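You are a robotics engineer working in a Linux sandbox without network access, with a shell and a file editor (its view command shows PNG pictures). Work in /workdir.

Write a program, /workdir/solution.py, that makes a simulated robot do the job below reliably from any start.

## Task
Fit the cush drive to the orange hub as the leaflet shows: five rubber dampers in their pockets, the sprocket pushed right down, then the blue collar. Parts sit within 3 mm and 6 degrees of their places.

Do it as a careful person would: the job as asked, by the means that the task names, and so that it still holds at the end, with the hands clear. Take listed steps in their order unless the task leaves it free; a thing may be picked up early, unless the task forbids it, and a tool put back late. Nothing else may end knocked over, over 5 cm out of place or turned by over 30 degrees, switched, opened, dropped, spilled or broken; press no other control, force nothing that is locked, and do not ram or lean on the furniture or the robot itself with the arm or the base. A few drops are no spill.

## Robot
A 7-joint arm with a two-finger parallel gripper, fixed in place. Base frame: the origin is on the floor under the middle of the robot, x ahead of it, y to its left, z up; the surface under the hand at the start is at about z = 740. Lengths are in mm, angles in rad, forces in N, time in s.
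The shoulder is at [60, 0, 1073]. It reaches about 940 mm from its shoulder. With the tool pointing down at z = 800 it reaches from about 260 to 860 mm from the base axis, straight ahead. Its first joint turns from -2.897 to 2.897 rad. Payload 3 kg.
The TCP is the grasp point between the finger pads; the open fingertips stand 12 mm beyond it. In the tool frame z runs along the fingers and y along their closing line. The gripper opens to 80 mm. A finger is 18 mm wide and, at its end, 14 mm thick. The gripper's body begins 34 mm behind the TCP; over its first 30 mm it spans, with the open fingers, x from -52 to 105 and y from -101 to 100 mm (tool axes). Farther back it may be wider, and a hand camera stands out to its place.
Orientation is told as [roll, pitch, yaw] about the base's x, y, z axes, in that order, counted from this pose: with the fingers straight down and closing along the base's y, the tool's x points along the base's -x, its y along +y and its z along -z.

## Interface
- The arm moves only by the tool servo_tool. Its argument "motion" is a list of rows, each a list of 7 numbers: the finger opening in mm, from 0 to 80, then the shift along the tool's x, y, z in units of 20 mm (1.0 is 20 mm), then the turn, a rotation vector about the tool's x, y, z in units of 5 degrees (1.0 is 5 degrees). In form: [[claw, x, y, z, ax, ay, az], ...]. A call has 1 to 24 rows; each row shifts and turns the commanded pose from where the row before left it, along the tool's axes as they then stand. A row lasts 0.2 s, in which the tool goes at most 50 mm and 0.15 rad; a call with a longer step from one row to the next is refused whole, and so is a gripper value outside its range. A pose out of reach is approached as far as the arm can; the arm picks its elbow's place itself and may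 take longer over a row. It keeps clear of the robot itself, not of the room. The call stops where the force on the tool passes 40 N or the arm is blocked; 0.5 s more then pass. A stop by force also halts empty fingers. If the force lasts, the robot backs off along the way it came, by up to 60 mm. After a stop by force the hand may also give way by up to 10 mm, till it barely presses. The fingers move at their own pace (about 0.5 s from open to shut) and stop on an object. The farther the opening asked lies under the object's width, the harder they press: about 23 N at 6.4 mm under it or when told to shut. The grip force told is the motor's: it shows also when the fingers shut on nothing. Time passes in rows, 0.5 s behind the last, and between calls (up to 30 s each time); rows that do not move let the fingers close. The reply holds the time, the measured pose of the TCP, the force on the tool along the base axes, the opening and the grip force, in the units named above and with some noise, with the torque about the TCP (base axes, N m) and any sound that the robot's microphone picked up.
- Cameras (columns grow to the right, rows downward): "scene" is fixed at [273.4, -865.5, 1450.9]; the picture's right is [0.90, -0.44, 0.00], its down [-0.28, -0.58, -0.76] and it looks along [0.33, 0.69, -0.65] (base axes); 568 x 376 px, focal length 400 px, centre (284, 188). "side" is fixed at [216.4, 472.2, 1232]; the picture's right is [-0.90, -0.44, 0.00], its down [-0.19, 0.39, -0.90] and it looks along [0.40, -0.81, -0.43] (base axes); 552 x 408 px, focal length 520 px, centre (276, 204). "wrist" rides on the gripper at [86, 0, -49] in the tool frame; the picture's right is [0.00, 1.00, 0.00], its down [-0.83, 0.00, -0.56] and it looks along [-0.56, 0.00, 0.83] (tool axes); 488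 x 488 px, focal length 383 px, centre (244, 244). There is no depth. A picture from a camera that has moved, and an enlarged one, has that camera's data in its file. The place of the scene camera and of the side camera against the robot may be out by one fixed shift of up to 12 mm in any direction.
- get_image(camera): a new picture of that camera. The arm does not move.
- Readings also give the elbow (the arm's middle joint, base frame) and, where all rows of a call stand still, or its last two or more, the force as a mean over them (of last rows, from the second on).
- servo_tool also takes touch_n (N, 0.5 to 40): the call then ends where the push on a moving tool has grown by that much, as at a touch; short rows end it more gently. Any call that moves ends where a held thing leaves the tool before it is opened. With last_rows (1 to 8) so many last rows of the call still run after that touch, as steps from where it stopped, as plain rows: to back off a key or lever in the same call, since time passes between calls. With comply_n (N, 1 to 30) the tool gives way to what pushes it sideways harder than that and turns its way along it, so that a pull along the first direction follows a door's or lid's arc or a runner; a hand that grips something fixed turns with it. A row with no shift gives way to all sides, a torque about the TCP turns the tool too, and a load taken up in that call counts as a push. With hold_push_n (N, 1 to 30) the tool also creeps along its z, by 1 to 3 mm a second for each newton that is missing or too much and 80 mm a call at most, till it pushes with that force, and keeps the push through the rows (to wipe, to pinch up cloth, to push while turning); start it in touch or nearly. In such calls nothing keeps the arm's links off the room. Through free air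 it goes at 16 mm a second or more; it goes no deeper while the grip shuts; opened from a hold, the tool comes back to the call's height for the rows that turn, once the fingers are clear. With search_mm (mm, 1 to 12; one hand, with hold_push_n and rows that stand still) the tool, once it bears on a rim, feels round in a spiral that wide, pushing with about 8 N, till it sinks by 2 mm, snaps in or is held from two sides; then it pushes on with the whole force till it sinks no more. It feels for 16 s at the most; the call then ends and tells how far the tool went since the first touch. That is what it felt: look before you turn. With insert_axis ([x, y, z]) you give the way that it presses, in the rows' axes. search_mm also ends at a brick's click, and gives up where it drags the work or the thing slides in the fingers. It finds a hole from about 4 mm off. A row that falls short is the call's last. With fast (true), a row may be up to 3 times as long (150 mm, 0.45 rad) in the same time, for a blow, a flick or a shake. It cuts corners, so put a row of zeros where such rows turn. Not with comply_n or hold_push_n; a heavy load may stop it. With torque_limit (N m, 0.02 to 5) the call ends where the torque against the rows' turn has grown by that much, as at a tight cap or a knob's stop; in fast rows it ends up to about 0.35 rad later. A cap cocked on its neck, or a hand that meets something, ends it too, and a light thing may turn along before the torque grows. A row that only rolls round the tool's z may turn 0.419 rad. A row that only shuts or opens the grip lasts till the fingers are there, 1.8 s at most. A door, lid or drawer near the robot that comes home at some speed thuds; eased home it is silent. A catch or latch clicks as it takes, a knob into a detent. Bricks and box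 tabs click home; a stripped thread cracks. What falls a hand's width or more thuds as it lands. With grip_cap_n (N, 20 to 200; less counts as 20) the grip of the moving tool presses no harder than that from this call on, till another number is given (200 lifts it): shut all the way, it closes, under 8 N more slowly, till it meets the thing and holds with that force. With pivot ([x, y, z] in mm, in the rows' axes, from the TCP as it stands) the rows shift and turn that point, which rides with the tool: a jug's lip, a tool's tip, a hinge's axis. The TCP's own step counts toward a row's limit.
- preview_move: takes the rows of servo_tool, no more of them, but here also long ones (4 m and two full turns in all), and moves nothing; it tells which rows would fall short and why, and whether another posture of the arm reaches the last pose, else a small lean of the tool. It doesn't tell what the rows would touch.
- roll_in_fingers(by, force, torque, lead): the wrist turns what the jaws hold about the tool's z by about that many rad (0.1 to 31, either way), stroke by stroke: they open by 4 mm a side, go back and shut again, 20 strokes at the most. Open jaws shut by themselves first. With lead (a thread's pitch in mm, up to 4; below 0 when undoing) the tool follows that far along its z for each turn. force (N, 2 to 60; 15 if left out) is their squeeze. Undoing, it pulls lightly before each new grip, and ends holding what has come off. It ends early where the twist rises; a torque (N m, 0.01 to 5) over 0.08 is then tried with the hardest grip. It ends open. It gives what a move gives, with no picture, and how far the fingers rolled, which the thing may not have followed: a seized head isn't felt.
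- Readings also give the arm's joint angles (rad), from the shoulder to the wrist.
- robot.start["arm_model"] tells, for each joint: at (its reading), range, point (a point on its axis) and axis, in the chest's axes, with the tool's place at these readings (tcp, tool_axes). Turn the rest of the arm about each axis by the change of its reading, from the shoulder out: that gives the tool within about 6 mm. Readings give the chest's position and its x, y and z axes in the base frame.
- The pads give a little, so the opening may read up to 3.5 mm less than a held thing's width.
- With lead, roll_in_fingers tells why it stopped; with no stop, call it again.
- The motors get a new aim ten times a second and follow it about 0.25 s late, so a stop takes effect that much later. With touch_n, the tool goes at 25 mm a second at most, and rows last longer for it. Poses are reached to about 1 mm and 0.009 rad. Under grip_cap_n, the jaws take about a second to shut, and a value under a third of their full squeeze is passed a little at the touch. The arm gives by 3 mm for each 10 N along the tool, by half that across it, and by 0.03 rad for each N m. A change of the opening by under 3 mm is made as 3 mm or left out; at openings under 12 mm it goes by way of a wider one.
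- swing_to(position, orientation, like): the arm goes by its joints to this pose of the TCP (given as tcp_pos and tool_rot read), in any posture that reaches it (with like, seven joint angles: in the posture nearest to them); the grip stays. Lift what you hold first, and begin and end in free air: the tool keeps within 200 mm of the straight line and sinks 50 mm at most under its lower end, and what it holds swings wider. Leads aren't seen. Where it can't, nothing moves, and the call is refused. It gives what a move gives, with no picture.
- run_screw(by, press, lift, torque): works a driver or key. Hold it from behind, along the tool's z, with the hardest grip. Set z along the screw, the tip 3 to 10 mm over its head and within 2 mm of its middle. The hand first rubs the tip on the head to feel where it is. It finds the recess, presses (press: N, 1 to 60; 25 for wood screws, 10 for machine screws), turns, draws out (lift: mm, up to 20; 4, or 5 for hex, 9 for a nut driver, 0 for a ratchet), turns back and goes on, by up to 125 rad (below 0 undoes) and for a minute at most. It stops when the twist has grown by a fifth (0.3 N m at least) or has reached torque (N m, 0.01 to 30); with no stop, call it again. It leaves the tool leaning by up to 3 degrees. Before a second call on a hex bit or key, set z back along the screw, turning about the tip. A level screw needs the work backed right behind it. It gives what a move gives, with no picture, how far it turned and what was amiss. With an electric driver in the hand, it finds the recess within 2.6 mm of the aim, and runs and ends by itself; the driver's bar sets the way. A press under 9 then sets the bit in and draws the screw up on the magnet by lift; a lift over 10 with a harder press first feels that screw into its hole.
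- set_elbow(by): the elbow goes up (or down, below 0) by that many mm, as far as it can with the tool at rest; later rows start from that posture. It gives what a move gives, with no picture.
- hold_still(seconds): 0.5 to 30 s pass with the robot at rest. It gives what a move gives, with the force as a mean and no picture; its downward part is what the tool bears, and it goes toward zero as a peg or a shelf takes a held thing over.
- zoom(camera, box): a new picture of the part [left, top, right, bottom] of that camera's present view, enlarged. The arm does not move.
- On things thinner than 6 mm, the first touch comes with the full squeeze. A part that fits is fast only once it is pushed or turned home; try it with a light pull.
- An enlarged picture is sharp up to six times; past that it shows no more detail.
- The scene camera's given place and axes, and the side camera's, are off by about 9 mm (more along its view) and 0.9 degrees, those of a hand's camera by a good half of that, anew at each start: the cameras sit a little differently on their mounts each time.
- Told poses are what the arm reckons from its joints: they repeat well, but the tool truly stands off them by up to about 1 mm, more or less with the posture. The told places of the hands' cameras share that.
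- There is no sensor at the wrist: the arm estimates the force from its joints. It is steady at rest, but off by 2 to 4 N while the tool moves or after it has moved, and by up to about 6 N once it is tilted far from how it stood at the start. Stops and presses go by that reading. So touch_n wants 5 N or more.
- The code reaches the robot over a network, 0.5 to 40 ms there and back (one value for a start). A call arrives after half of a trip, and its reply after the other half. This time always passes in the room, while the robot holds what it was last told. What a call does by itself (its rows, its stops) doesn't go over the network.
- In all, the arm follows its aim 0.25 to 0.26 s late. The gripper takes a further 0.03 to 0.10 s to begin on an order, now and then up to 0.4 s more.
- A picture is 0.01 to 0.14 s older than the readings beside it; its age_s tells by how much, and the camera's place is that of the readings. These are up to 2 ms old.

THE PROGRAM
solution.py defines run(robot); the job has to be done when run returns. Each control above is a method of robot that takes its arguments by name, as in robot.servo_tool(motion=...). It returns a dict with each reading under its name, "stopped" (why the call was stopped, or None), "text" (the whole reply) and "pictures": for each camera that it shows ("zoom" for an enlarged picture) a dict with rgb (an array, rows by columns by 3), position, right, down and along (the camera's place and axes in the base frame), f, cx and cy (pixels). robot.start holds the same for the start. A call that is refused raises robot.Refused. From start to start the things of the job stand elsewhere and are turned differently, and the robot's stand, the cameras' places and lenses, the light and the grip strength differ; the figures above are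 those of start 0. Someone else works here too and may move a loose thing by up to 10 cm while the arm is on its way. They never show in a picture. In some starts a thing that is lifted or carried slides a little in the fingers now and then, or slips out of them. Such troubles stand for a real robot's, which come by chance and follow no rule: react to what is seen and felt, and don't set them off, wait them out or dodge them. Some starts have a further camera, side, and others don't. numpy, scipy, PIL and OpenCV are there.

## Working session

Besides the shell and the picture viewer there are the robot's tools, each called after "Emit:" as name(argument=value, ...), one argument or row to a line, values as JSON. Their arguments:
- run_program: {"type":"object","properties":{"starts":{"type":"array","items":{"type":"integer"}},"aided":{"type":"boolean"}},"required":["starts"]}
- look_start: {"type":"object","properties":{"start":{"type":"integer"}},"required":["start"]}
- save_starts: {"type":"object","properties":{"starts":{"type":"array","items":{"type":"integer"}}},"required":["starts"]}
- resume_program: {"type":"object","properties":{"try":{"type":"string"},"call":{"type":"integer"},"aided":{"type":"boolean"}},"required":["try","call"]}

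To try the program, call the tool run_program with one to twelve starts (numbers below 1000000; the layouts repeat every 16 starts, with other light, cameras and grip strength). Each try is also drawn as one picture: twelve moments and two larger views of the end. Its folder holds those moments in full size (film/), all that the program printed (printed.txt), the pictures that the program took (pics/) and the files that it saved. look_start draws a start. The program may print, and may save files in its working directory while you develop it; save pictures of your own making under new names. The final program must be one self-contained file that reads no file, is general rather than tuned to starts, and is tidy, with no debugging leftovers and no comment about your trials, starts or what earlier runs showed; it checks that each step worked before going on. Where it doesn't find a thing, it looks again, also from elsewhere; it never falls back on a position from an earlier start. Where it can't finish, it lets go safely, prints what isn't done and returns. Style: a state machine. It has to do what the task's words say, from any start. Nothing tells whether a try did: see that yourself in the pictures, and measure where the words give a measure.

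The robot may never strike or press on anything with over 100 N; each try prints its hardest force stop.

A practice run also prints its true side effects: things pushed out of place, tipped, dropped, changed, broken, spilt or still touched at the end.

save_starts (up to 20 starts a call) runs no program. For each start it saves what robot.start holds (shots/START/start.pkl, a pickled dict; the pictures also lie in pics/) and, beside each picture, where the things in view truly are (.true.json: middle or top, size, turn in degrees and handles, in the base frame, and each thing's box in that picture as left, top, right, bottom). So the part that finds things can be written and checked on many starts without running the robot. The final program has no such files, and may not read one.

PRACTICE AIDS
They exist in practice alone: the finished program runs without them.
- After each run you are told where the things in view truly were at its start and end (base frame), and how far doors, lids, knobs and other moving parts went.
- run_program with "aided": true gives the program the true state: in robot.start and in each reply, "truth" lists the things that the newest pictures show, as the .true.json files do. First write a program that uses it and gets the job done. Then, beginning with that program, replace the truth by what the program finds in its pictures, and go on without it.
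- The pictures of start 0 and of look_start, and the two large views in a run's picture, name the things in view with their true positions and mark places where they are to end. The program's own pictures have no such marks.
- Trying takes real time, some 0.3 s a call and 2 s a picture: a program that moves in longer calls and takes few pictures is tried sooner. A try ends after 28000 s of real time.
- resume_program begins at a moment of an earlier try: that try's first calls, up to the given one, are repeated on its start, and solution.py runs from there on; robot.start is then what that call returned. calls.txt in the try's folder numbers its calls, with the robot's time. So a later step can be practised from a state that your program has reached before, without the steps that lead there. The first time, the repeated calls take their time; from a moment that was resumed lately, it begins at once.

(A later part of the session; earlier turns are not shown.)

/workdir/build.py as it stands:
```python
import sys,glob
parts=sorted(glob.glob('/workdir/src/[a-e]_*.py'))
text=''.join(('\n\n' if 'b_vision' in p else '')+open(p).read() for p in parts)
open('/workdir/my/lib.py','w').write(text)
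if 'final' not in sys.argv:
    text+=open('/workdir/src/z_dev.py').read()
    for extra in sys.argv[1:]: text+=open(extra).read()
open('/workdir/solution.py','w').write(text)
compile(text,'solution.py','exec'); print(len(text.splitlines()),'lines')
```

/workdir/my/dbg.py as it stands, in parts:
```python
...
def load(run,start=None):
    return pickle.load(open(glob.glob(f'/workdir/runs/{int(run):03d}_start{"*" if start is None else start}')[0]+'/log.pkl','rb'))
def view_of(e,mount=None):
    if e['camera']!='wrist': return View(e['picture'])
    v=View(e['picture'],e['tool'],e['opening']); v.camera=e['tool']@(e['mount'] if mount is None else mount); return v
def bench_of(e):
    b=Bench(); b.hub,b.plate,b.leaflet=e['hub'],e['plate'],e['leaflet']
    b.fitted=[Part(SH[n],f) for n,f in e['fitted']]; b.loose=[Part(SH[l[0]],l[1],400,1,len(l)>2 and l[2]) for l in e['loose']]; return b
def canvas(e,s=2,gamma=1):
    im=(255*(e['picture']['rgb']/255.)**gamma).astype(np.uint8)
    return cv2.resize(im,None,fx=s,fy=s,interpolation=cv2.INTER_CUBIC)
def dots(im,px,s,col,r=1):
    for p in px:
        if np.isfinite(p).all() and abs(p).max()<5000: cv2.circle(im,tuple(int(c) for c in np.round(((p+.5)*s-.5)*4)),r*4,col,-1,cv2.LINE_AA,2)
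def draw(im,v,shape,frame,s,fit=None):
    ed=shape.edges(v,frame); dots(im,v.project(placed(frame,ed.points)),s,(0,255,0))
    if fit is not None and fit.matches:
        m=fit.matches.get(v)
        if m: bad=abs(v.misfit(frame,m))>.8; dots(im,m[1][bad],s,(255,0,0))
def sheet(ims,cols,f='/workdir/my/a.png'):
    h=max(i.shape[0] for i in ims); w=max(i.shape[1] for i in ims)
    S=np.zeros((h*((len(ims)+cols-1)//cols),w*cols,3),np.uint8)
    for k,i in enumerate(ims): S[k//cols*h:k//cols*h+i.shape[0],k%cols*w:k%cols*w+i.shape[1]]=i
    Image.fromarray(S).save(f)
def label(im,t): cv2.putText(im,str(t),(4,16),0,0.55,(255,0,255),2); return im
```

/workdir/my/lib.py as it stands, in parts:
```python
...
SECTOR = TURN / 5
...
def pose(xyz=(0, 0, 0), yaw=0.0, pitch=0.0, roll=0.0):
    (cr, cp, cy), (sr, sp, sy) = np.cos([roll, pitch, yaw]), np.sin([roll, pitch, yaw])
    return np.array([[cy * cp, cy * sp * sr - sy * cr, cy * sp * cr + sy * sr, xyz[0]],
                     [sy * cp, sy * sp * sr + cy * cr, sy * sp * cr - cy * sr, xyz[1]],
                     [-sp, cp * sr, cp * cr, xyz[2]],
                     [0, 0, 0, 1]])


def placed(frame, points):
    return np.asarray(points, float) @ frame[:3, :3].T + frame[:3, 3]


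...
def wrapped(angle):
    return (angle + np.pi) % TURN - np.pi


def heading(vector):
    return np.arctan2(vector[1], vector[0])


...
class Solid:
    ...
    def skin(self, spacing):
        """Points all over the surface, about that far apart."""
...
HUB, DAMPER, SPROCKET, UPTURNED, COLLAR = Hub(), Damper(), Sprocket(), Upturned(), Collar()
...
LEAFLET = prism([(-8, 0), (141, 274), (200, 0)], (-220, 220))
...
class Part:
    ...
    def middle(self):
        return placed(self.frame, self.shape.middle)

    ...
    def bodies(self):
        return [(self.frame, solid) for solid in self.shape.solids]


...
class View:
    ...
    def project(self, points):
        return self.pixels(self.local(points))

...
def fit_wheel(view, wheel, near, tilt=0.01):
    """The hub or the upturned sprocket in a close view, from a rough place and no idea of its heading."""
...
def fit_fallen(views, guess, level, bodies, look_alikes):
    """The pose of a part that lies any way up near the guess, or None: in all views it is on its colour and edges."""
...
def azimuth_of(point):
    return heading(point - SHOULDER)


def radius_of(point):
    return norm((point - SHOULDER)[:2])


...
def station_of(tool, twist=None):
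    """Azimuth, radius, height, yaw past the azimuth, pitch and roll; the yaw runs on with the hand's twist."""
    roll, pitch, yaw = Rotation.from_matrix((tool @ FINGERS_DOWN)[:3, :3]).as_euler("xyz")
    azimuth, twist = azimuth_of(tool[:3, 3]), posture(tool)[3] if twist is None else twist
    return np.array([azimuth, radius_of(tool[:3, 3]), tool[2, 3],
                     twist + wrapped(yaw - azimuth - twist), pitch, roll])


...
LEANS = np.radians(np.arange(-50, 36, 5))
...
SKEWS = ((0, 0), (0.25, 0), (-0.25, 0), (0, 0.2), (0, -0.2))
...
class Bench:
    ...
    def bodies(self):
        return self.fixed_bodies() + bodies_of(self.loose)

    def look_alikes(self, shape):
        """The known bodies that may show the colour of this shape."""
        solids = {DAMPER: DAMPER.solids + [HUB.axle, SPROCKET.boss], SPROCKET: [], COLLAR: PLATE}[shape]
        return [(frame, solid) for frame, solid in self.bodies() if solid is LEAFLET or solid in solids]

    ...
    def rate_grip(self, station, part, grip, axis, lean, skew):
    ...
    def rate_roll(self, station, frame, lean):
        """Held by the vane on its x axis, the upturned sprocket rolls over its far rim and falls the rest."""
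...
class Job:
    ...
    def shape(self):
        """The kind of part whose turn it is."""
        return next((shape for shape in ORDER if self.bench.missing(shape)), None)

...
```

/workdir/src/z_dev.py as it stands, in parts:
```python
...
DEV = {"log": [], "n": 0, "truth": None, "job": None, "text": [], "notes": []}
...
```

Emit:
run_program(
  starts=[22,23,24,25,26,27,28,29],
  aided=true,
)

```text
start 22: the program ran to its end; ended at 553 s after 340 calls; force stops 0; side effects: none; picture: runs/025_start22/film.png
truly, at the start (base frame, mm): rubber damper middle [446.0, -28.0, 754.0], turned 13.0 degrees; rubber damper middle [593.0, 53.0, 754.0], turned 104.0 degrees; rubber damper middle [413.0, 75.0, 754.0], turned 47.0 degrees; rubber damper middle [561.0, 222.0, 754.0], turned -174.0 degrees; rubber damper middle [732.0, 63.0, 754.0], turned 162.0 degrees; sprocket flange middle [682.0, -289.0, 768.0], turned 39.0 degrees; axle collar middle [528.0, -358.0, 749.0], turned -94.0 degrees
truly, at the end (base frame, mm): rubber damper middle [576.0, -144.0, 818.0], turned -107.0 degrees; rubber damper middle [627.0, -74.0, 818.0], turned 36.0 degrees; rubber damper middle [627.0, -127.0, 818.0], turned -36.0 degrees; rubber damper middle [544.0, -100.0, 818.0], turned 179.0 degrees; rubber damper middle [576.0, -56.0, 818.0], turned 109.0 degrees; sprocket flange middle [590.0, -100.0, 837.0], turned 54.0 degrees; axle collar middle [590.0, -101.0, 874.0], turned -80.0 degrees; leaflet middle [932.0, -75.0, 873.0], turned -93.0 degrees
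The cush drive is fitted.
after_drop@carry#94 damper z896 hub71; fallen#114 d 5v [482.3  79.3 758.4] y122.7 t90.1 | true [482.0, 79.0, 759.0] y112.0 t90; held#178 d sup1.00 d27mm 179deg; fallen#201 d 5v [609.2 191.3 758.5] y-50.4 t90.1 | true [609.0, 191.0, 759.0] y132.0 t90; after_drop@carry#290 collar z917 hub104; after_drop@carry#307 collar z856 hub127
{'search': 3, 'examine': 2, 'set_aside': 2, 'unwind': 2} real 493

start 23: the program ran to its end; ended at 546 s after 352 calls; force stops 0; side effects: none; picture: runs/025_start23/film.png
truly, at the start (base frame, mm): rubber damper middle [511.0, -42.0, 754.0], turned -93.0 degrees; rubber damper middle [624.0, -41.0, 754.0], turned 67.0 degrees; rubber damper middle [462.0, 65.0, 754.0], turned 60.0 degrees; rubber damper middle [554.0, 67.0, 754.0], turned 25.0 degrees; rubber damper middle [685.0, 90.0, 754.0], turned 169.0 degrees; sprocket flange middle [645.0, -362.0, 768.0], turned -15.0 degrees; axle collar middle [468.0, -455.0, 749.0], turned -142.0 degrees
truly, at the end (base frame, mm): rubber damper middle [627.0, -123.0, 818.0], turned 36.0 degrees; rubber damper middle [544.0, -150.0, 818.0], turned -180.0 degrees; rubber damper middle [576.0, -194.0, 818.0], turned -109.0 degrees; rubber damper middle [627.0, -178.0, 818.0], turned -37.0 degrees; rubber damper middle [576.0, -106.0, 818.0], turned 109.0 degrees; sprocket flange middle [590.0, -150.0, 837.0], turned -18.0 degrees; axle collar middle [590.0, -150.0, 874.0], turned 157.0 degrees; leaflet middle [911.0, -31.0, 873.0], turned -98.0 degrees
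The cush drive is fitted.
missed#118 damper; after_drop@carry#176 damper z875 hub155; after_drop@carry#243 sprocket z955 hub220; after_drop@carry#287 collar z884 hub328; after_drop@carry#303 collar z916 hub53; fallen#323 c 5v [ 573.6 -307.9  755.7] y-170.8 t90.2 | true [574.0, -308.0, 756.0] y-171.0 t90
{'search': 4, 'examine': 1, 'set_aside': 2, 'unwind': 1} real 477

start 24: the program ran to its end; ended at 1061 s after 676 calls; force stops 0; side effects: none; picture: runs/025_start24/film.png
truly, at the start (base frame, mm): rubber damper middle [560.0, 341.0, 754.0], turned -131.0 degrees; rubber damper middle [572.0, 445.0, 754.0], turned -167.0 degrees; rubber damper middle [384.0, 449.0, 754.0], turned -140.0 degrees; rubber damper middle [492.0, 674.0, 754.0], turned 47.0 degrees; rubber damper middle [593.0, 602.0, 754.0], turned -147.0 degrees; sprocket flange middle [622.0, 191.0, 768.0], turned 152.0 degrees; axle collar middle [784.0, 82.0, 749.0], turned 22.0 degrees
truly, at the end (base frame, mm): rubber damper middle [686.0, 341.0, 818.0], turned -63.0 degrees; rubber damper middle [710.0, 389.0, 818.0], turned 9.0 degrees; rubber damper middle [623.0, 403.0, 818.0], turned 153.0 degrees; rubber damper middle [672.0, 427.0, 818.0], turned 82.0 degrees; rubber damper middle [632.0, 349.0, 818.0], turned -135.0 degrees; sprocket flange middle [665.0, 382.0, 837.0], turned -117.0 degrees; axle collar middle [651.0, 319.0, 853.0], turned 34.0 degrees
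Not fitted: 1 x collar
missed#38 damper; held#78 d sup1.00 d8mm 20deg; after_drop@carry#125 damper z890 hub109; held#143 d sup1.00 d8mm 17deg; fallen#183 d 5v [531.3 411.5 754.2] y-93.3 t0.2 | true [531.0, 411.0, 754.0] y-93.0 t0; after_drop@carry#213 damper z933 hub35; fallen#233 d 5v [683.1 437.6 841.7] y71.8 t90.7 | true [684.0, 437.0, 841.0] y69.0 t90; held#243 d sup0.50 d1mm 0deg; fallen#265 d 5v [392.4 476.4 759.1] y43.0 t89.9 | true [393.0, 476.0, 759.0] y-129.0 t90; held#275 d sup0.98 d28mm 180deg; fallen#298 d 5v [381.1 484.9 759.1] y-92.6 t90.1 | true [381.0, 485.0, 759.0] y143.0 t90; after_drop@carry#374 damper z851 hub216; fallen#431 s 5v [621.9 191.8 768.8] y-45.7 t0.2 | true [622.0, 191.0, 768.0] y152.0 t0; after_drop@carry#442 sprocket z959 hub72; after_drop@carry#501 collar z918 hub47; fallen#551 c 5v [648.  317.9 853. ] y-109.1 t0.4 | true [648.0, 317.0, 853.0] y34.0 t0; after_drop@carry#562 c
{'search': 53, 'examine': 6, 'set_aside': 6, 'turn_over': 1, 'unwind': 1} real 766

start 25: the program ran to its end; ended at 727 s after 478 calls; force stops 0; side effects: none; picture: runs/025_start25/film.png
truly, at the start (base frame, mm): rubber damper middle [439.0, 295.0, 754.0], turned -101.0 degrees; rubber damper middle [649.0, 438.0, 754.0], turned -114.0 degrees; rubber damper middle [341.0, 393.0, 754.0], turned 80.0 degrees; rubber damper middle [457.0, 561.0, 754.0], turned 42.0 degrees; rubber damper middle [512.0, 458.0, 754.0], turned -168.0 degrees; sprocket flange middle [743.0, 160.0, 768.0], turned 99.0 degrees; axle collar middle [556.0, 175.0, 749.0], turned -4.0 degrees
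truly, at the end (base frame, mm): rubber damper middle [639.0, 318.0, 818.0], turned 9.0 degrees; rubber damper middle [561.0, 279.0, 818.0], turned -136.0 degrees; rubber damper middle [601.0, 357.0, 818.0], turned 81.0 degrees; rubber damper middle [553.0, 332.0, 818.0], turned 152.0 degrees; rubber damper middle [614.0, 270.0, 818.0], turned -63.0 degrees; sprocket flange middle [775.0, 72.0, 768.0], turned -36.0 degrees; axle collar middle [556.0, 175.0, 749.0], turned -4.0 degrees
Not fitted: 1 x sprocket, 1 x collar
missed#38 damper; after_drop@carry#54 damper z898 hub267; fallen#77 d 5v [431.  443.9 758.8] y0.7 t89.6 | true [430.0, 444.0, 759.0] y-18.0 t90; held#144 d sup1.00 d1mm 3deg; held#184 d sup0.68 d1mm 1deg; held#295 d sup0.98 d1mm 6deg; fallen#336 s 5v [743.7 158.6 768.6] y44.4 t0.1 | true [743.0, 160.0, 768.0] y99.0 t0; after_drop@carry#347 sprocket z960 hub25; give_up@choose#477 sprocket z1012 hub173
{'search': 42, 'examine': 2, 'set_aside': 5, 'turn_over': 3, 'unwind': 3} real 541

start 26: the program ran to its end; ended at 613 s after 367 calls; force stops 0; side effects: none; picture: runs/025_start26/film.png
truly, at the start (base frame, mm): rubber damper middle [127.0, 464.0, 754.0], turned 44.0 degrees; rubber damper middle [211.0, 706.0, 754.0], turned 158.0 degrees; rubber damper middle [109.0, 372.0, 754.0], turned 45.0 degrees; rubber damper middle [-11.0, 520.0, 754.0], turned 88.0 degrees; rubber damper middle [33.0, 680.0, 754.0], turned -91.0 degrees; sprocket flange middle [324.0, 394.0, 768.0], turned 17.0 degrees; axle collar middle [633.0, 652.0, 749.0], turned -98.0 degrees
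truly, at the end (base frame, mm): rubber damper middle [293.0, 576.0, 818.0], turned -18.0 degrees; rubber damper middle [223.0, 627.0, 818.0], turned 125.0 degrees; rubber damper middle [207.0, 576.0, 818.0], turned -162.0 degrees; rubber damper middle [278.0, 627.0, 818.0], turned 54.0 degrees; rubber damper middle [250.0, 544.0, 818.0], turned -90.0 degrees; sprocket flange middle [433.0, 354.0, 768.0], turned 77.0 degrees; axle collar middle [633.0, 652.0, 749.0], turned -98.0 degrees
Not fitted: 1 x sprocket, 1 x collar
noinsert#45 damper; after_drop@carry#73 damper z934 hub54; fallen#93 d 5v [291.2 568.3 837.8] y1.6 t52.3 | true [291.0, 568.0, 838.0] y2.0 t52; held#103 d sup0.39 d16mm 8deg; held#107 d sup0.89 d2mm 6deg; after_drop@carry#330 sprocket z959 hub54; back_off@turn_over#344 sprocket z831 hub193; back_off@search#356 sprocket z1123 hub450; back_off@search#358 sprocket z1172 hub450; back_off@search#360 sprocket z1221 hub451; back_off@search#362 sprocket z1223 hub451; back_off@search#364 sprocket z1223 hub451; back_off@search#366 sprocket z1223 hub451; give_up@back_off#366 sprocket z1223 hub451
{'search': 12, 'examine': 1, 'set_aside': 3, 'turn_over': 1, 'unwind': 1} real 512

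start 27: the program ran to its end; ended at 637 s after 405 calls; force stops 0; side effects: none; picture: runs/025_start27/film.png
truly, at the start (base frame, mm): rubber damper middle [547.0, 254.0, 754.0], turned -53.0 degrees; rubber damper middle [574.0, 461.0, 754.0], turned -153.0 degrees; rubber damper middle [447.0, 464.0, 754.0], turned -13.0 degrees; rubber damper middle [442.0, 623.0, 754.0], turned 32.0 degrees; rubber damper middle [654.0, 491.0, 754.0], turned -135.0 degrees; sprocket flange middle [785.0, 255.0, 768.0], turned -166.0 degrees; axle collar middle [927.0, 32.0, 749.0], turned 115.0 degrees
truly, at the end (base frame, mm): rubber damper middle [636.0, 391.0, 818.0], turned 81.0 degrees; rubber damper middle [588.0, 367.0, 818.0], turned 153.0 degrees; rubber damper middle [650.0, 306.0, 818.0], turned -63.0 degrees; rubber damper middle [674.0, 354.0, 818.0], turned 9.0 degrees; rubber damper middle [597.0, 314.0, 818.0], turned -135.0 degrees; sprocket flange middle [629.0, 347.0, 837.0], turned 171.0 degrees; axle collar middle [629.0, 347.0, 874.0], turned 119.0 degrees; leaflet middle [921.0, 500.0, 873.0], turned -61.0 degrees
The cush drive is fitted.
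missed#37 damper; after_drop@carry#207 damper z932 hub39; fallen#228 d 5v none at [632. 388. 837.]; fallen#247 d 5v [648.7 301.6 845. ] y16.8 t0.5 | true [649.0, 302.0, 846.0] y17.0 t0; held#257 d sup0.00 d0mm 0deg; after_drop@carry#341 collar z903 hub193; after_drop@carry#357 collar z918 hub1; fallen#377 c 5v [673.6 321.  852. ] y-104.0 t0.6 | true [674.0, 321.0, 853.0] y120.0 t0
{'search': 4, 'examine': 3, 'set_aside': 4, 'unwind': 2} real 585

start 28: the program ran to its end; ended at 519 s after 337 calls; force stops 0; side effects: none; picture: runs/025_start28/film.png
truly, at the start (base frame, mm): rubber damper middle [516.0, 133.0, 754.0], turned -74.0 degrees; rubber damper middle [763.0, 124.0, 754.0], turned -98.0 degrees; rubber damper middle [524.0, 275.0, 754.0], turned 100.0 degrees; rubber damper middle [603.0, 236.0, 754.0], turned -6.0 degrees; rubber damper middle [764.0, 341.0, 754.0], turned -28.0 degrees; sprocket flange middle [652.0, -71.0, 768.0], turned -77.0 degrees; axle collar middle [749.0, -265.0, 749.0], turned 25.0 degrees
truly, at the end (base frame, mm): rubber damper middle [594.0, 100.0, 818.0], turned -180.0 degrees; rubber damper middle [626.0, 56.0, 818.0], turned -108.0 degrees; rubber damper middle [626.0, 143.0, 818.0], turned 109.0 degrees; rubber damper middle [677.0, 127.0, 818.0], turned 37.0 degrees; rubber damper middle [678.0, 73.0, 818.0], turned -36.0 degrees; sprocket flange middle [640.0, 100.0, 837.0], turned -90.0 degrees; axle collar middle [640.0, 100.0, 874.0], turned 73.0 degrees; leaflet middle [994.0, 152.0, 873.0], turned -75.0 degrees
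The cush drive is fitted.
after_drop@set_aside#65 damper z806 hub274; held#107 d sup0.55 d1mm 0deg; held#157 d sup1.00 d1mm 4deg; after_drop@carry#244 sprocket z958 hub114; after_drop@carry#288 collar z918 hub196; after_drop@carry#304 collar z917 hub156
{'search': 4, 'set_aside': 4} real 488

start 29: the program ran to its end; ended at 529 s after 318 calls; force stops 0; side effects: none; picture: runs/025_start29/film.png
truly, at the start (base frame, mm): rubber damper middle [425.0, 351.0, 754.0], turned -137.0 degrees; rubber damper middle [541.0, 337.0, 754.0], turned 160.0 degrees; rubber damper middle [345.0, 418.0, 754.0], turned 1.0 degrees; rubber damper middle [478.0, 555.0, 754.0], turned -6.0 degrees; rubber damper middle [624.0, 528.0, 754.0], turned -134.0 degrees; sprocket flange middle [778.0, 201.0, 768.0], turned 130.0 degrees; axle collar middle [670.0, 61.0, 749.0], turned -130.0 degrees
truly, at the end (base frame, mm): rubber damper middle [597.0, 243.0, 818.0], turned -135.0 degrees; rubber damper middle [896.0, 360.0, 759.0], turned -25.0 degrees; rubber damper middle [674.0, 283.0, 818.0], turned 10.0 degrees; rubber damper middle [651.0, 235.0, 818.0], turned -63.0 degrees; rubber damper middle [588.0, 296.0, 818.0], turned 153.0 degrees; sprocket flange middle [778.0, 201.0, 768.0], turned 130.0 degrees; axle collar middle [670.0, 61.0, 749.0], turned -130.0 degrees; leaflet middle [814.0, 585.0, 873.0], turned -33.0 degrees
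Not fitted: 1 x damper, 1 x sprocket, 1 x collar
missed#66 damper; after_drop@carry#104 damper z853 hub165; after_drop@carry#120 damper z933 hub55; fallen#143 d 5v [600.5 331.1 838.4] y165.6 t0.2 | true [600.0, 331.0, 838.0] y166.0 t0; after_drop@carry#210 damper z932 hub55; fallen#235 d 5v [895.9 359.9 759.4] y-15.1 t89.7 | true [896.0, 360.0, 759.0] y-25.0 t90; fallen#257 d 5v none at [631. 318. 839.]; fallen#282 d 5v none at [631. 318. 839.]; fallen#317 d 4v [895.9 359.8 759.4] y-174.5 t89.6 | true [896.0, 360.0, 759.0] y-25.0 t90; give_up@choose#317 damper z866 hub236
{'search': 14, 'examine': 5, 'unwind': 3} real 519
```

```bash
cd /workdir && for s in 24 25 26 29; do echo "=== $s"; case $s in 24) n=495;; 25) n=330;; 26) n=322;; 29) n=205;; esac; awk -v n=$n '/^\[/{split($2,a,"#"); on=(a[2]+0>=n)} on' runs/025_start$s/log.txt | grep -v "^      [dsc]\|^   hub" | cut -c1-230 | awk '{k=$1} k=="[search]"&&last==k{c++; next} {if(c)print "   (+" c " searches)"; c=0; print; last=k}' | head -70; done
```

```text
=== 24
[carry] #500 t842 j3=0.17 j5=-0.18 j6=0.83 j7=0.47 o31.5
   FORCED DROP row 11 of 15
[after_drop] #501 t847 j3=0.33 j5=-0.23 j6=0.89 j7=0.70 o0.0
!! after_drop@carry#501 collar z918 hub47
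[search] #503 t849 j3=0.35 j5=-0.19 j6=1.00 j7=0.68 o80.1
   (+9 searches)
[examine] #536 t886 j3=0.04 j5=-0.01 j6=1.51 j7=0.01 o80.1
!! fallen#551 c 5v [648.  317.9 853. ] y-109.1 t0.4 | true [648.0, 317.0, 853.0] y34.0 t0
   plan collar [648.  317.9 853. ] y-109.1 t0.4 sup0.00 grip 4 direct r668 yaw3.36 lean-0 roll-0 eff0.0 cpu1.5
[approach] #551 t905 j3=0.32 j5=-0.25 j6=1.42 j7=-3.19 o80.1
   plan collar [648.  317.9 853. ] y-109.1 t0.4 | true [648.0, 317.0, 853.0] y34.0 t0 sup0.00 grip 4 direct r668 yaw3.36 lean-0 roll-0 eff0.0 cpu1.1
[grasp] #554 t917 j3=0.33 j5=-0.21 j6=0.92 j7=-3.23 o52.0
      #557 t922 9rows {'touch_n': 8} -> [648.1, 318.0, 858.6] F[0.3, 2.2, 0.9] o52.0 g0  
   held sup0.90 vis0.57 [647.9 317.5 893.4] y-109.1 t0.7 | true [648.0, 317.0, 893.0] y34.0 t0 d [-0.   0.3 -0.1  0.1  0.3 -0. ]
[carry] #561 t926 j3=0.34 j5=-0.24 j6=0.87 j7=-3.22 o31.2
   FORCED DROP row 1 of 5
[after_drop] #562 t929 j3=0.36 j5=-0.26 j6=1.00 j7=-3.22 o0.0
!! after_drop@carry#562 collar z929 hub22
[search] #564 t931 j3=0.38 j5=-0.23 j6=1.11 j7=-3.24 o80.1
   (+35 searches)
[give_up] #675 t1060 j3=0.00 j5=0.00 j6=1.37 j7=0.01 o80.1
!! give_up@choose#675 collar z1016 hub165
=== 25
[approach] #336 t541 j3=0.19 j5=-0.12 j6=1.12 j7=-3.22 o79.9
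   plan sprocket [743.7 158.6 768.6] y44.4 t0.1 | true [743.0, 160.0, 768.0] y99.0 t0 sup0.00 grip 4 direct r702 yaw3.37 lean-0 roll-0 eff0.0 cpu2.3
[grasp] #339 t558 j3=0.17 j5=-0.15 j6=0.87 j7=-3.29 o61.9
      #342 t564 9rows {'touch_n': 8} -> [743.8, 158.8, 796.1] F[2.0, 1.2, 1.5] o61.9 g0  
   held sup0.95 vis0.86 [743.9 159.  807.2] y44.4 t0.1 | true [743.0, 160.0, 808.0] y99.0 t0 d [ 0.4 -0.2  0.8 -0.  -0.2  0. ]
[carry] #346 t568 j3=0.15 j5=-0.14 j6=0.83 j7=-3.29 o49.9
   FORCED DROP row 9 of 12
[after_drop] #347 t573 j3=0.26 j5=-0.12 j6=0.90 j7=-3.04 o0.0
!! after_drop@carry#347 sprocket z960 hub25
[search] #349 t574 j3=0.28 j5=-0.09 j6=1.03 j7=-3.06 o79.9
   (+1 searches)
[turn_over] #356 t585 j3=-0.06 j5=-0.02 j6=1.20 j7=0.02 o79.9
[search] #359 t589 j3=-0.26 j5=0.16 j6=1.63 j7=-0.08 o79.9
   (+12 searches)
[turn_over] #399 t633 j3=0.06 j5=0.03 j6=1.20 j7=-0.02 o79.9
[search] #402 t637 j3=-0.10 j5=0.06 j6=1.62 j7=-0.04 o79.9
   (+12 searches)
[turn_over] #441 t682 j3=-0.02 j5=-0.01 j6=1.19 j7=0.01 o79.9
[search] #444 t686 j3=-0.18 j5=0.11 j6=1.62 j7=-0.06 o79.9
   (+10 searches)
[give_up] #477 t725 j3=-0.23 j5=0.11 j6=1.63 j7=-0.07 o79.9
!! give_up@choose#477 sprocket z1012 hub173
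=== 26
[grasp] #322 t557 j3=-0.56 j5=0.14 j6=0.74 j7=-0.34 o61.4
      #325 t561 9rows {'touch_n': 8} -> [322.9, 395.6, 795.5] F[0.7, 1.0, -0.8] o61.4 g0  
   held sup0.92 vis0.71 [322.8 394.7 807.3] y34.5 t0.2 | true [324.0, 394.0, 807.0] y17.0 t0 d [-0.   0.1 -0.1  0.1 -0.2  0.1]
[carry] #329 t565 j3=-0.53 j5=0.21 j6=0.67 j7=-0.37 o49.9
   FORCED DROP row 8 of 12
[after_drop] #330 t569 j3=-0.50 j5=0.22 j6=1.11 j7=0.03 o0.0
!! after_drop@carry#330 sprocket z959 hub54
[search] #332 t571 j3=-0.50 j5=0.17 j6=1.24 j7=0.07 o80.0
   (+1 searches)
[turn_over] #338 t576 j3=-0.41 j5=-0.19 j6=1.21 j7=0.16 o80.0
      #343 t584 18rows {'touch_n': 8} -> [424.5, 458.0, 811.1] F[0.8, 1.2, -1.0] o30.4 g0 stopped in row 6: the arm was blocked; the commanded pose is now the measured one 
[back_off] #344 t588 j3=-0.52 j5=-0.15 j6=2.20 j7=-0.73 o30.4
!! back_off@turn_over#344 sprocket z831 hub193
[search] #345 t590 j3=-0.47 j5=-0.23 j6=2.15 j7=-0.74 o30.4
   (+3 searches)
[back_off] #356 t604 j3=-0.56 j5=-0.28 j6=1.23 j7=0.24 o79.4
!! back_off@search#356 sprocket z1123 hub450
[search] #357 t606 j3=-0.55 j5=-0.28 j6=1.36 j7=0.25 o79.4
[back_off] #358 t606 j3=-0.55 j5=-0.28 j6=1.36 j7=0.25 o79.4
!! back_off@search#358 sprocket z1172 hub450
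[search] #359 t607 j3=-0.53 j5=-0.26 j6=1.48 j7=0.25 o79.4
[back_off] #360 t608 j3=-0.53 j5=-0.26 j6=1.48 j7=0.24 o79.4
!! back_off@search#360 sprocket z1221 hub451
[search] #361 t609 j3=-0.53 j5=-0.26 j6=1.49 j7=0.24 o79.4
[back_off] #362 t610 j3=-0.53 j5=-0.26 j6=1.49 j7=0.24 o79.4
!! back_off@search#362 sprocket z1223 hub451
[search] #363 t610 j3=-0.53 j5=-0.26 j6=1.49 j7=0.24 o79.4
[back_off] #364 t611 j3=-0.53 j5=-0.26 j6=1.49 j7=0.24 o79.4
!! back_off@search#364 sprocket z1223 hub451
[search] #365 t612 j3=-0.53 j5=-0.26 j6=1.49 j7=0.24 o79.4
[back_off] #366 t612 j3=-0.53 j5=-0.26 j6=1.49 j7=0.24 o79.4
!! back_off@search#366 sprocket z1223 hub451
[give_up] #366 t612 j3=-0.53 j5=-0.26 j6=1.49 j7=0.24 o79.4
!! give_up@back_off#366 sprocket z1223 hub451
=== 29
[carry] #208 t294 j3=-0.42 j5=-0.32 j6=0.28 j7=1.38 o66.7
   FORCED DROP row 17 of 20
      #210 t306 24rows {} -> [635.3, 330.0, 932.3] F[0.6, 0.8, 1.2] o0.0 g26  ['heard: thud']
[after_drop] #210 t306 j3=0.94 j5=-0.84 j6=1.53 j7=-3.46 o0.0
!! after_drop@carry#210 damper z932 hub55
[unwind] #212 t307 j3=0.99 j5=-0.82 j6=1.63 j7=-3.49 o80.1
[search] #216 t318 j3=0.19 j5=0.09 j6=1.20 j7=-0.08 o80.1
[examine] #219 t321 j3=0.26 j5=-0.14 j6=1.68 j7=0.08 o80.1
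!! fallen#235 d 5v [895.9 359.9 759.4] y-15.1 t89.7 | true [896.0, 360.0, 759.0] y-25.0 t90
[unwind] #235 t343 j3=0.83 j5=-0.87 j6=0.79 j7=-3.06 o80.1
[search] #239 t365 j3=0.20 j5=0.09 j6=1.21 j7=-0.08 o80.1
[examine] #242 t369 j3=0.24 j5=-0.10 j6=1.60 j7=0.07 o80.1
!! fallen#257 d 5v none at [631. 318. 839.]
[search] #257 t388 j3=0.57 j5=-0.41 j6=1.35 j7=-3.09 o80.1
   (+2 searches)
[examine] #267 t433 j3=0.07 j5=-0.03 j6=1.60 j7=0.02 o80.1
!! fallen#282 d 5v none at [631. 318. 839.]
[search] #282 t452 j3=0.41 j5=-0.29 j6=1.33 j7=-3.14 o80.1
   (+6 searches)
[examine] #305 t510 j3=0.07 j5=-0.04 j6=1.55 j7=0.02 o80.1
!! fallen#317 d 4v [895.9 359.8 759.4] y-174.5 t89.6 | true [896.0, 360.0, 759.0] y-25.0 t90
[give_up] #317 t523 j3=0.53 j5=-0.05 j6=0.90 j7=-1.15 o80.1
!! give_up@choose#317 damper z866 hub236
```

```bash
cd /workdir && cat my/dbg.py; ls runs/025_start25 runs/025_start25/film; tail -30 runs/025_start26/calls.txt | cut -c1-260
```

```text
import sys,pickle,glob
sys.path.insert(0,'/workdir/my')
from lib import *
import lib
from PIL import Image
np.set_printoptions(precision=2,suppress=True,linewidth=200)
SH={s.name:s for s in (DAMPER,SPROCKET,COLLAR)}
def load(run,start=None):
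    return pickle.load(open(glob.glob(f'/workdir/runs/{int(run):03d}_start{"*" if start is None else start}')[0]+'/log.pkl','rb'))
def view_of(e,mount=None):
    if e['camera']!='wrist': return View(e['picture'])
    v=View(e['picture'],e['tool'],e['opening']); v.camera=e['tool']@(e['mount'] if mount is None else mount); return v
def bench_of(e):
    b=Bench(); b.hub,b.plate,b.leaflet=e['hub'],e['plate'],e['leaflet']
    b.fitted=[Part(SH[n],f) for n,f in e['fitted']]; b.loose=[Part(SH[l[0]],l[1],400,1,len(l)>2 and l[2]) for l in e['loose']]; return b
def canvas(e,s=2,gamma=1):
    im=(255*(e['picture']['rgb']/255.)**gamma).astype(np.uint8)
    return cv2.resize(im,None,fx=s,fy=s,interpolation=cv2.INTER_CUBIC)
def dots(im,px,s,col,r=1):
    for p in px:
        if np.isfinite(p).all() and abs(p).max()<5000: cv2.circle(im,tuple(int(c) for c in np.round(((p+.5)*s-.5)*4)),r*4,col,-1,cv2.LINE_AA,2)
def draw(im,v,shape,frame,s,fit=None):
    ed=shape.edges(v,frame); dots(im,v.project(placed(frame,ed.points)),s,(0,255,0))
    if fit is not None and fit.matches:
        m=fit.matches.get(v)
        if m: bad=abs(v.misfit(frame,m))>.8; dots(im,m[1][bad],s,(255,0,0))
def sheet(ims,cols,f='/workdir/my/a.png'):
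    h=max(i.shape[0] for i in ims); w=max(i.shape[1] for i in ims)
    S=np.zeros((h*((len(ims)+cols-1)//cols),w*cols,3),np.uint8)
    for k,i in enumerate(ims): S[k//cols*h:k//cols*h+i.shape[0],k%cols*w:k%cols*w+i.shape[1]]=i
    Image.fromarray(S).save(f)
def label(im,t): cv2.putText(im,str(t),(4,16),0,0.55,(255,0,255),2); return im
runs/025_start25:
calls.txt
film
film.png
log.pkl
log.txt
pics
printed.txt
solution.py

runs/025_start25/film:
00_0s.png
01_20s.png
02_53s.png
03_93s.png
04_140s.png
05_183s.png
06_229s.png
07_289s.png
08_360s.png
09_499s.png
10_619s.png
11_727s.png
338 575.9 s get_image
339 578.2 s servo_tool
340 579.2 s hold_still
341 579.2 s get_image
342 582.7 s servo_tool
343 584.4 s servo_tool
344 588.5 s servo_tool
345 589.6 s servo_tool
346 593.2 s servo_tool
347 594.2 s hold_still
348 594.2 s get_image
349 596.0 s servo_tool
350 597.0 s set_elbow
351 598.0 s hold_still
352 598.0 s get_image
353 600.6 s servo_tool
354 601.6 s hold_still
355 601.6 s get_image
356 604.3 s servo_tool
357 605.5 s servo_tool
358 606.2 s servo_tool
359 607.4 s servo_tool
360 608.1 s servo_tool
361 608.8 s servo_tool
362 609.5 s servo_tool
363 610.2 s servo_tool
364 610.9 s servo_tool
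365 611.6 s servo_tool
366 612.3 s servo_tool
367 613.0 s servo_tool
```

```bash
cd /workdir && cat > my/t1.py <<'EOF'
from dbg import *
ims=[]
for st,ns in ((24,(567,573,590)),(25,(355,358,401)),(26,(337,341,348)),(29,(222,245,308))):
    L=load(25,st)
    for n in ns:
        e=min(L,key=lambda e:abs(e['n']-n))
        ims.append(label(canvas(e,0.85),f"{st} #{e['n']} {e['state']}"))
sheet(ims,3)
EOF
cd my && python3 t1.py
```

```text
(no output)
```

View /workdir/my/a.png

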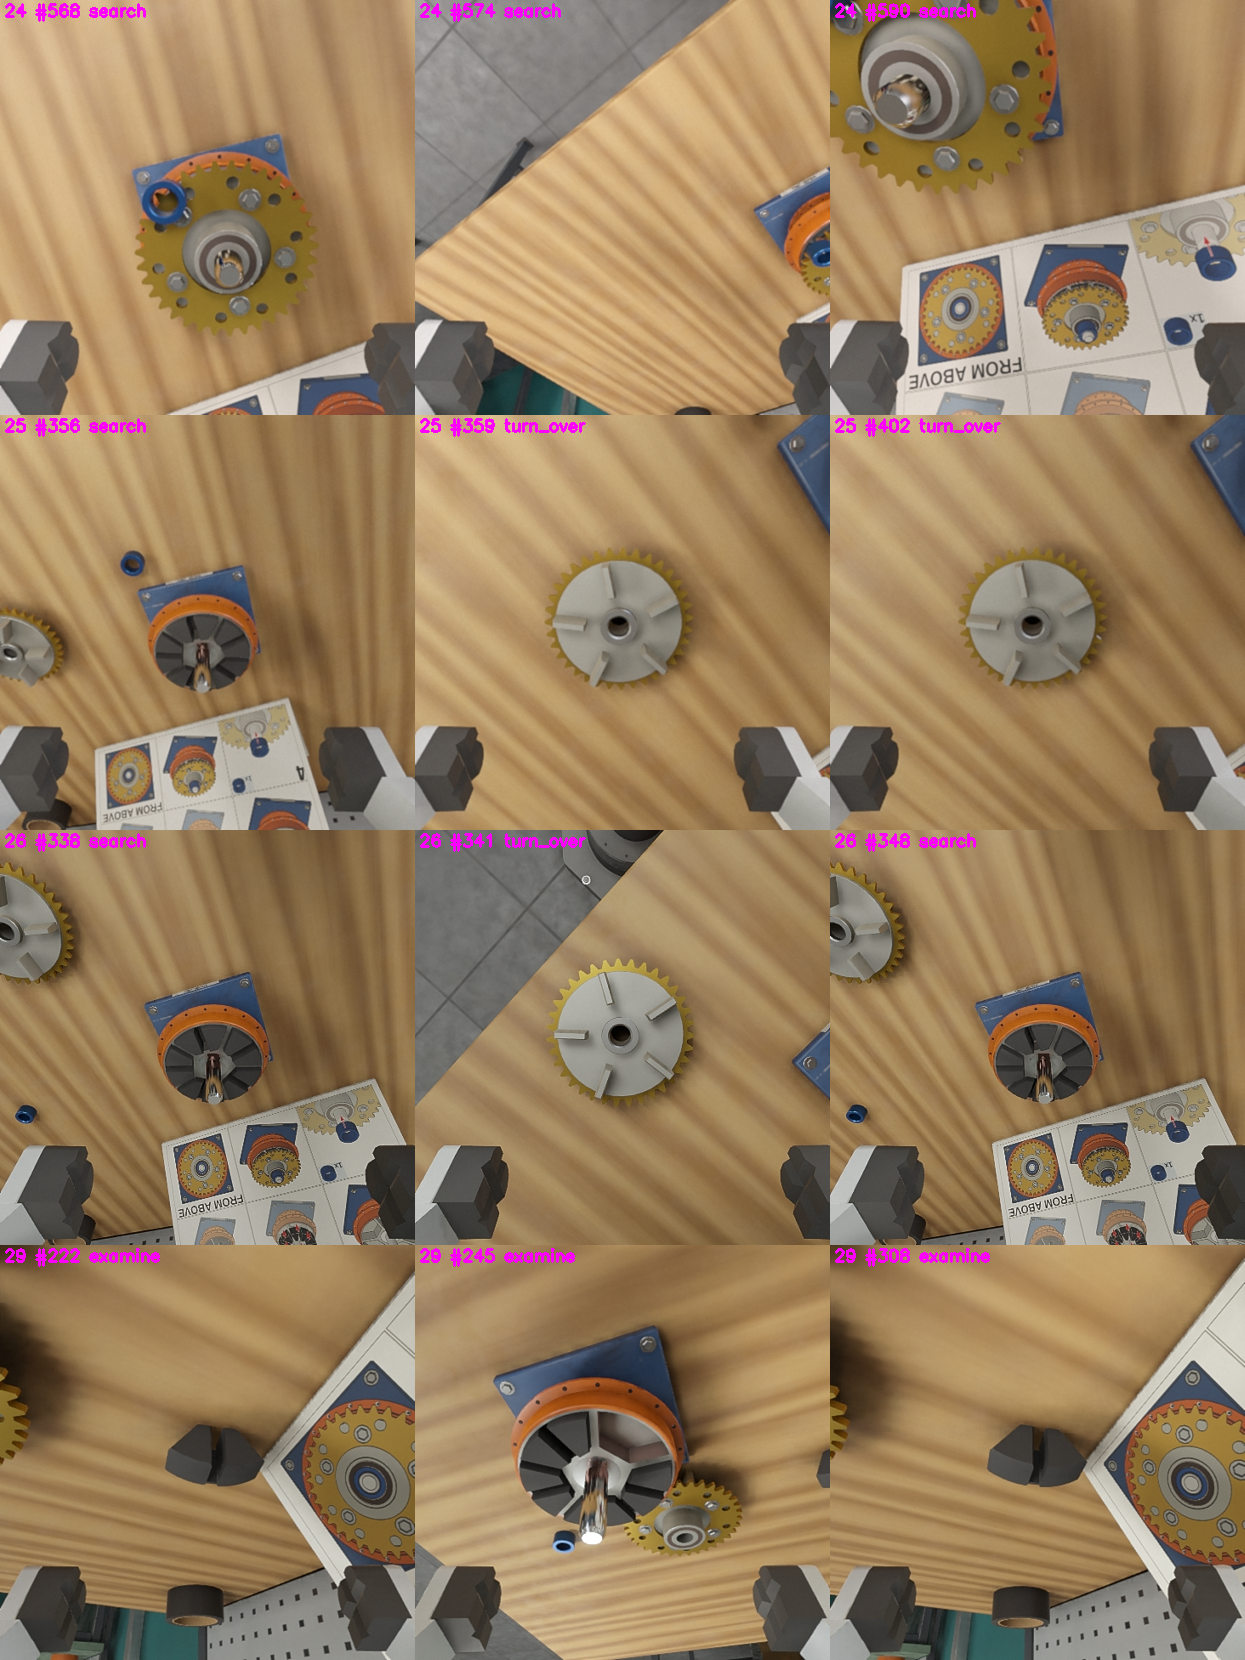

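```bash
cd /workdir && cat > my/t1.py <<'EOF'
from dbg import *
def trace(g):
    out=[]
    try:
        while True:
            c=next(g); out.append(round(float(c),1))
            if c==np.inf: return out,None
    except StopIteration as e: return out,e.value
def setup(run,st,n):
    L=load(run,st); e=min(L,key=lambda e:abs(e['n']-n)); b=bench_of(e)
    b.surveys=[view_of(x,e['mount']) for x in L if x['state'] in('find_hub','survey') and x['camera']=='wrist']
    return L,e,b
if __name__=='__main__':
  for st,n in ((25,359),(26,341)):
    L,e,b=setup(25,st,n); v=view_of(e)
    fit=fit_wheel(v,UPTURNED,e['guess'][1][:3,3],tilt=0.05); print(st,fit.support,fit.frame[:3,3],'hub',b.hub[:3,3],'leaflet',b.leaflet[:3,3],np.degrees(heading(b.leaflet[:3,0])),'az',np.degrees(azimuth_of(fit.frame[:3,3])),radius_of(fit.frame[:3,3]))
    s=station_of(e['tool'])
    for k in range(5):
        fr=fit.frame@pose(yaw=k*SECTOR)
        print(' vane past az %.0f'%np.degrees(wrapped(heading(fr[:3,0])-azimuth_of(fr[:3,3]))),[trace(b.rate_roll(s,fr,l))[0] for l in np.radians(np.arange(-66,-35,6))])
  L,e,b=setup(25,29,239)
  print([ (p.shape.name,p.middle.round()) for p in b.loose], b.leaflet[:3,3], np.degrees(heading(b.leaflet[:3,0])))
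  part=[p for p in b.loose if p.shape is DAMPER][0]; print(part.frame, radius_of(part.middle))
  s=station_of(e['tool'])
  for grip in DAMPER.grips:
    for side in (1,-1):
        axis=side*part.frame[:3,:3]@grip.axis
        if abs(axis[2])<0.7:
            r=[trace(b.rate_grip(s,part,grip,axis,l,sk))[0] for l in LEANS for sk in SKEWS]
            print(grip.point,grip.axis,side,Counter(len(x) for x in r), max(r,key=len))
EOF
cd my && python3 t1.py
```

```text
25 0.8024691358024691 [774.67  70.37 774.16] hub [594.52 310.45 824.12] leaflet [834.52 402.45 740.12] 52.78294285119543 az 5.623409659773764 718.1242416665579
 vane past az 48 [[inf], [inf], [inf], [inf], [inf], [inf]]
 vane past az 120 [[inf], [inf], [inf], [inf], [inf], [inf]]
 vane past az -168 [[inf], [inf], [inf], [inf], [inf], [inf]]
 vane past az -96 [[inf], [inf], [inf], [inf], [inf], [inf]]
 vane past az -24 [[inf], [inf], [inf], [inf], [inf], [inf]]
26 0.9382716049382716 [432.99 354.85 771.83] hub [249.62 590.41 824.43] leaflet [213.62 794.41 740.43] 95.72962939104522 az 43.57286264932556 514.8210362120174
 vane past az -20 [[inf], [inf], [inf], [inf], [inf], [inf]]
 vane past az 52 [[33.5, 0.0, 0.0, 0.0, 0.0], [34.0, 0.0, 0.0, 0.0, 0.0], [34.6, 0.0, 0.0, 0.0, 0.0], [35.2, 0.0, 0.0, 0.0, 0.0], [36.0, 0.0, 0.0, 0.0, 0.0], [36.9, 0.0, 0.0, 0.0, 0.0]]
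 vane past az 124 [[inf], [inf], [inf], [inf], [inf], [inf]]
 vane past az -164 [[inf], [inf], [inf], [inf], [inf], [inf]]
 vane past az -92 [[4.0, inf], [4.1, inf], [4.3, inf], [4.5, inf], [4.7, inf], [4.7, inf]]
[('sprocket', array([778., 200., 775.])), ('collar', array([671.,  59., 749.]))] [765.36 503.49 740.63] 57.44511918856048Traceback (most recent call last):
  File "/workdir/my/t1.py", line 23, in <module>
    part=[p for p in b.loose if p.shape is DAMPER][0]; print(part.frame, radius_of(part.middle))
         ~~~~~~~~~~~~~~~~~~~~~~~~~~~~~~~~~~~~~~~~~^^^
IndexError: list index out of range
```

```bash
cd /workdir && cat > my/t2.py <<'EOF'
from t1 import *
L,e,b=setup(25,29,235)
ex=[x for x in L if x['state']=='examine' and 219<x['n']<=235]
g=Part(DAMPER,e['guess'][1]); fr=fit_fallen([view_of(x) for x in ex],g,b.level,b.bodies(),b.look_alikes(DAMPER))
part=Part(DAMPER,fr,examined=True); b.loose.append(part); print(fr, radius_of(part.middle), np.degrees(azimuth_of(part.middle)), b.leaflet)
s=station_of(e['tool'])
for grip in DAMPER.grips:
    for side in (1,-1):
        axis=side*part.frame[:3,:3]@grip.axis
        if abs(axis[2])<0.7:
            r=[trace(b.rate_grip(s,part,grip,axis,l,sk))[0] for l in LEANS for sk in SKEWS]
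            print(grip.point,grip.axis,side,Counter(len(x) for x in r), max(r,key=len))
im=canvas(ex[0],1.5); v=view_of(ex[0]); draw(im,v,DAMPER,fr,1.5); dots(im,v.project(placed(b.leaflet,LEAFLET.skin(8))),1.5,(255,0,0)); sheet([im],1)
EOF
cd my && python3 t2.py; cd ..; cat > my/stop.py <<'EOF'

def _m(job):
    print(job.arm.robot.start["text"])
DEV["main"] = _m
EOF
python3 build.py my/stop.py
```

```text
[[  0.01   0.42  -0.91 908.6 ]
 [ -0.     0.91   0.42 353.98]
 [  1.    -0.     0.01 759.37]
 [  0.     0.     0.     1.  ]] 910.110628385566 23.295007756455984 [[  0.54  -0.84   0.   765.36]
 [  0.84   0.54   0.   503.49]
 [ -0.     0.     1.   740.63]
 [  0.     0.     0.     1.  ]]
(8.5, 0, 26) (0, 1, 0) 1 Counter({2: 90}) [17.6, inf]
(8.5, 0, 26) (0, 1, 0) -1 Counter({2: 90}) [17.6, inf]
(8.5, 0, 16) (0, 1, 0) 1 Counter({2: 90}) [17.9, inf]
(8.5, 0, 16) (0, 1, 0) -1 Counter({2: 90}) [17.9, inf]
(5, 0, 14) (0, 0, 1) 1 Counter({2: 90}) [17.9, inf]
(5, 0, 14) (0, 0, 1) -1 Counter({2: 90}) [17.9, inf]
(5, -18, 14) (0, 0, 1) 1 Counter({2: 90}) [17.9, inf]
(5, -18, 14) (0, 0, 1) -1 Counter({2: 90}) [17.9, inf]
(5, 18, 14) (0, 0, 1) 1 Counter({2: 90}) [17.9, inf]
(5, 18, 14) (0, 0, 1) -1 Counter({2: 90}) [17.9, inf]
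1922 lines
```

Emit:
resume_program(
  try="025_start26",
  call=343,
)

```text
start 26: the program ran to its end; ended at 584 s after 0 calls; force stops 0; side effects: none; picture: runs/026_start26/film.png
truly, at the start (base frame, mm): rubber damper middle [127.0, 464.0, 754.0], turned 44.0 degrees; rubber damper middle [211.0, 706.0, 754.0], turned 158.0 degrees; rubber damper middle [109.0, 372.0, 754.0], turned 45.0 degrees; rubber damper middle [-11.0, 520.0, 754.0], turned 88.0 degrees; rubber damper middle [33.0, 680.0, 754.0], turned -91.0 degrees; sprocket flange middle [324.0, 394.0, 768.0], turned 17.0 degrees; axle collar middle [633.0, 652.0, 749.0], turned -98.0 degrees
truly, at the end (base frame, mm): rubber damper middle [293.0, 576.0, 818.0], turned -18.0 degrees; rubber damper middle [223.0, 627.0, 818.0], turned 125.0 degrees; rubber damper middle [207.0, 576.0, 818.0], turned -162.0 degrees; rubber damper middle [278.0, 627.0, 818.0], turned 54.0 degrees; rubber damper middle [250.0, 544.0, 818.0], turned -90.0 degrees; sprocket flange middle [433.0, 354.0, 768.0], turned 77.0 degrees; axle collar middle [633.0, 652.0, 749.0], turned -98.0 degrees
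t: 584.4
tcp_pos: [424.6, 457.7, 811.4]
tool_rot: [-0.016, 1.147, 1.646]
contact_force: [0.8, 1.2, -1.0]
wrist_torque: [-0.14, -0.21, 0.16]
opening: 30.4
gripper_force: 0.0
joint angles: [1.374, 1.22, -0.471, 1.049, -0.204, 1.887, -0.66]
elbow: [160.1, 307.9, 1113.0]
joints allow a turn about the tool's z of: [3.142, -3.142]
the forearm leant on something, up to 20 N
chest position: [0.0, -0.2, 1073.0]
chest axes: [[1.0, 0.0, 0.0], [0.0, 1.0, 0.0], [0.0, 0.0, 1.0]]
stops so far: 1
stopped in row 6: the arm was blocked; the commanded pose is now the measured one

{} real 0
```

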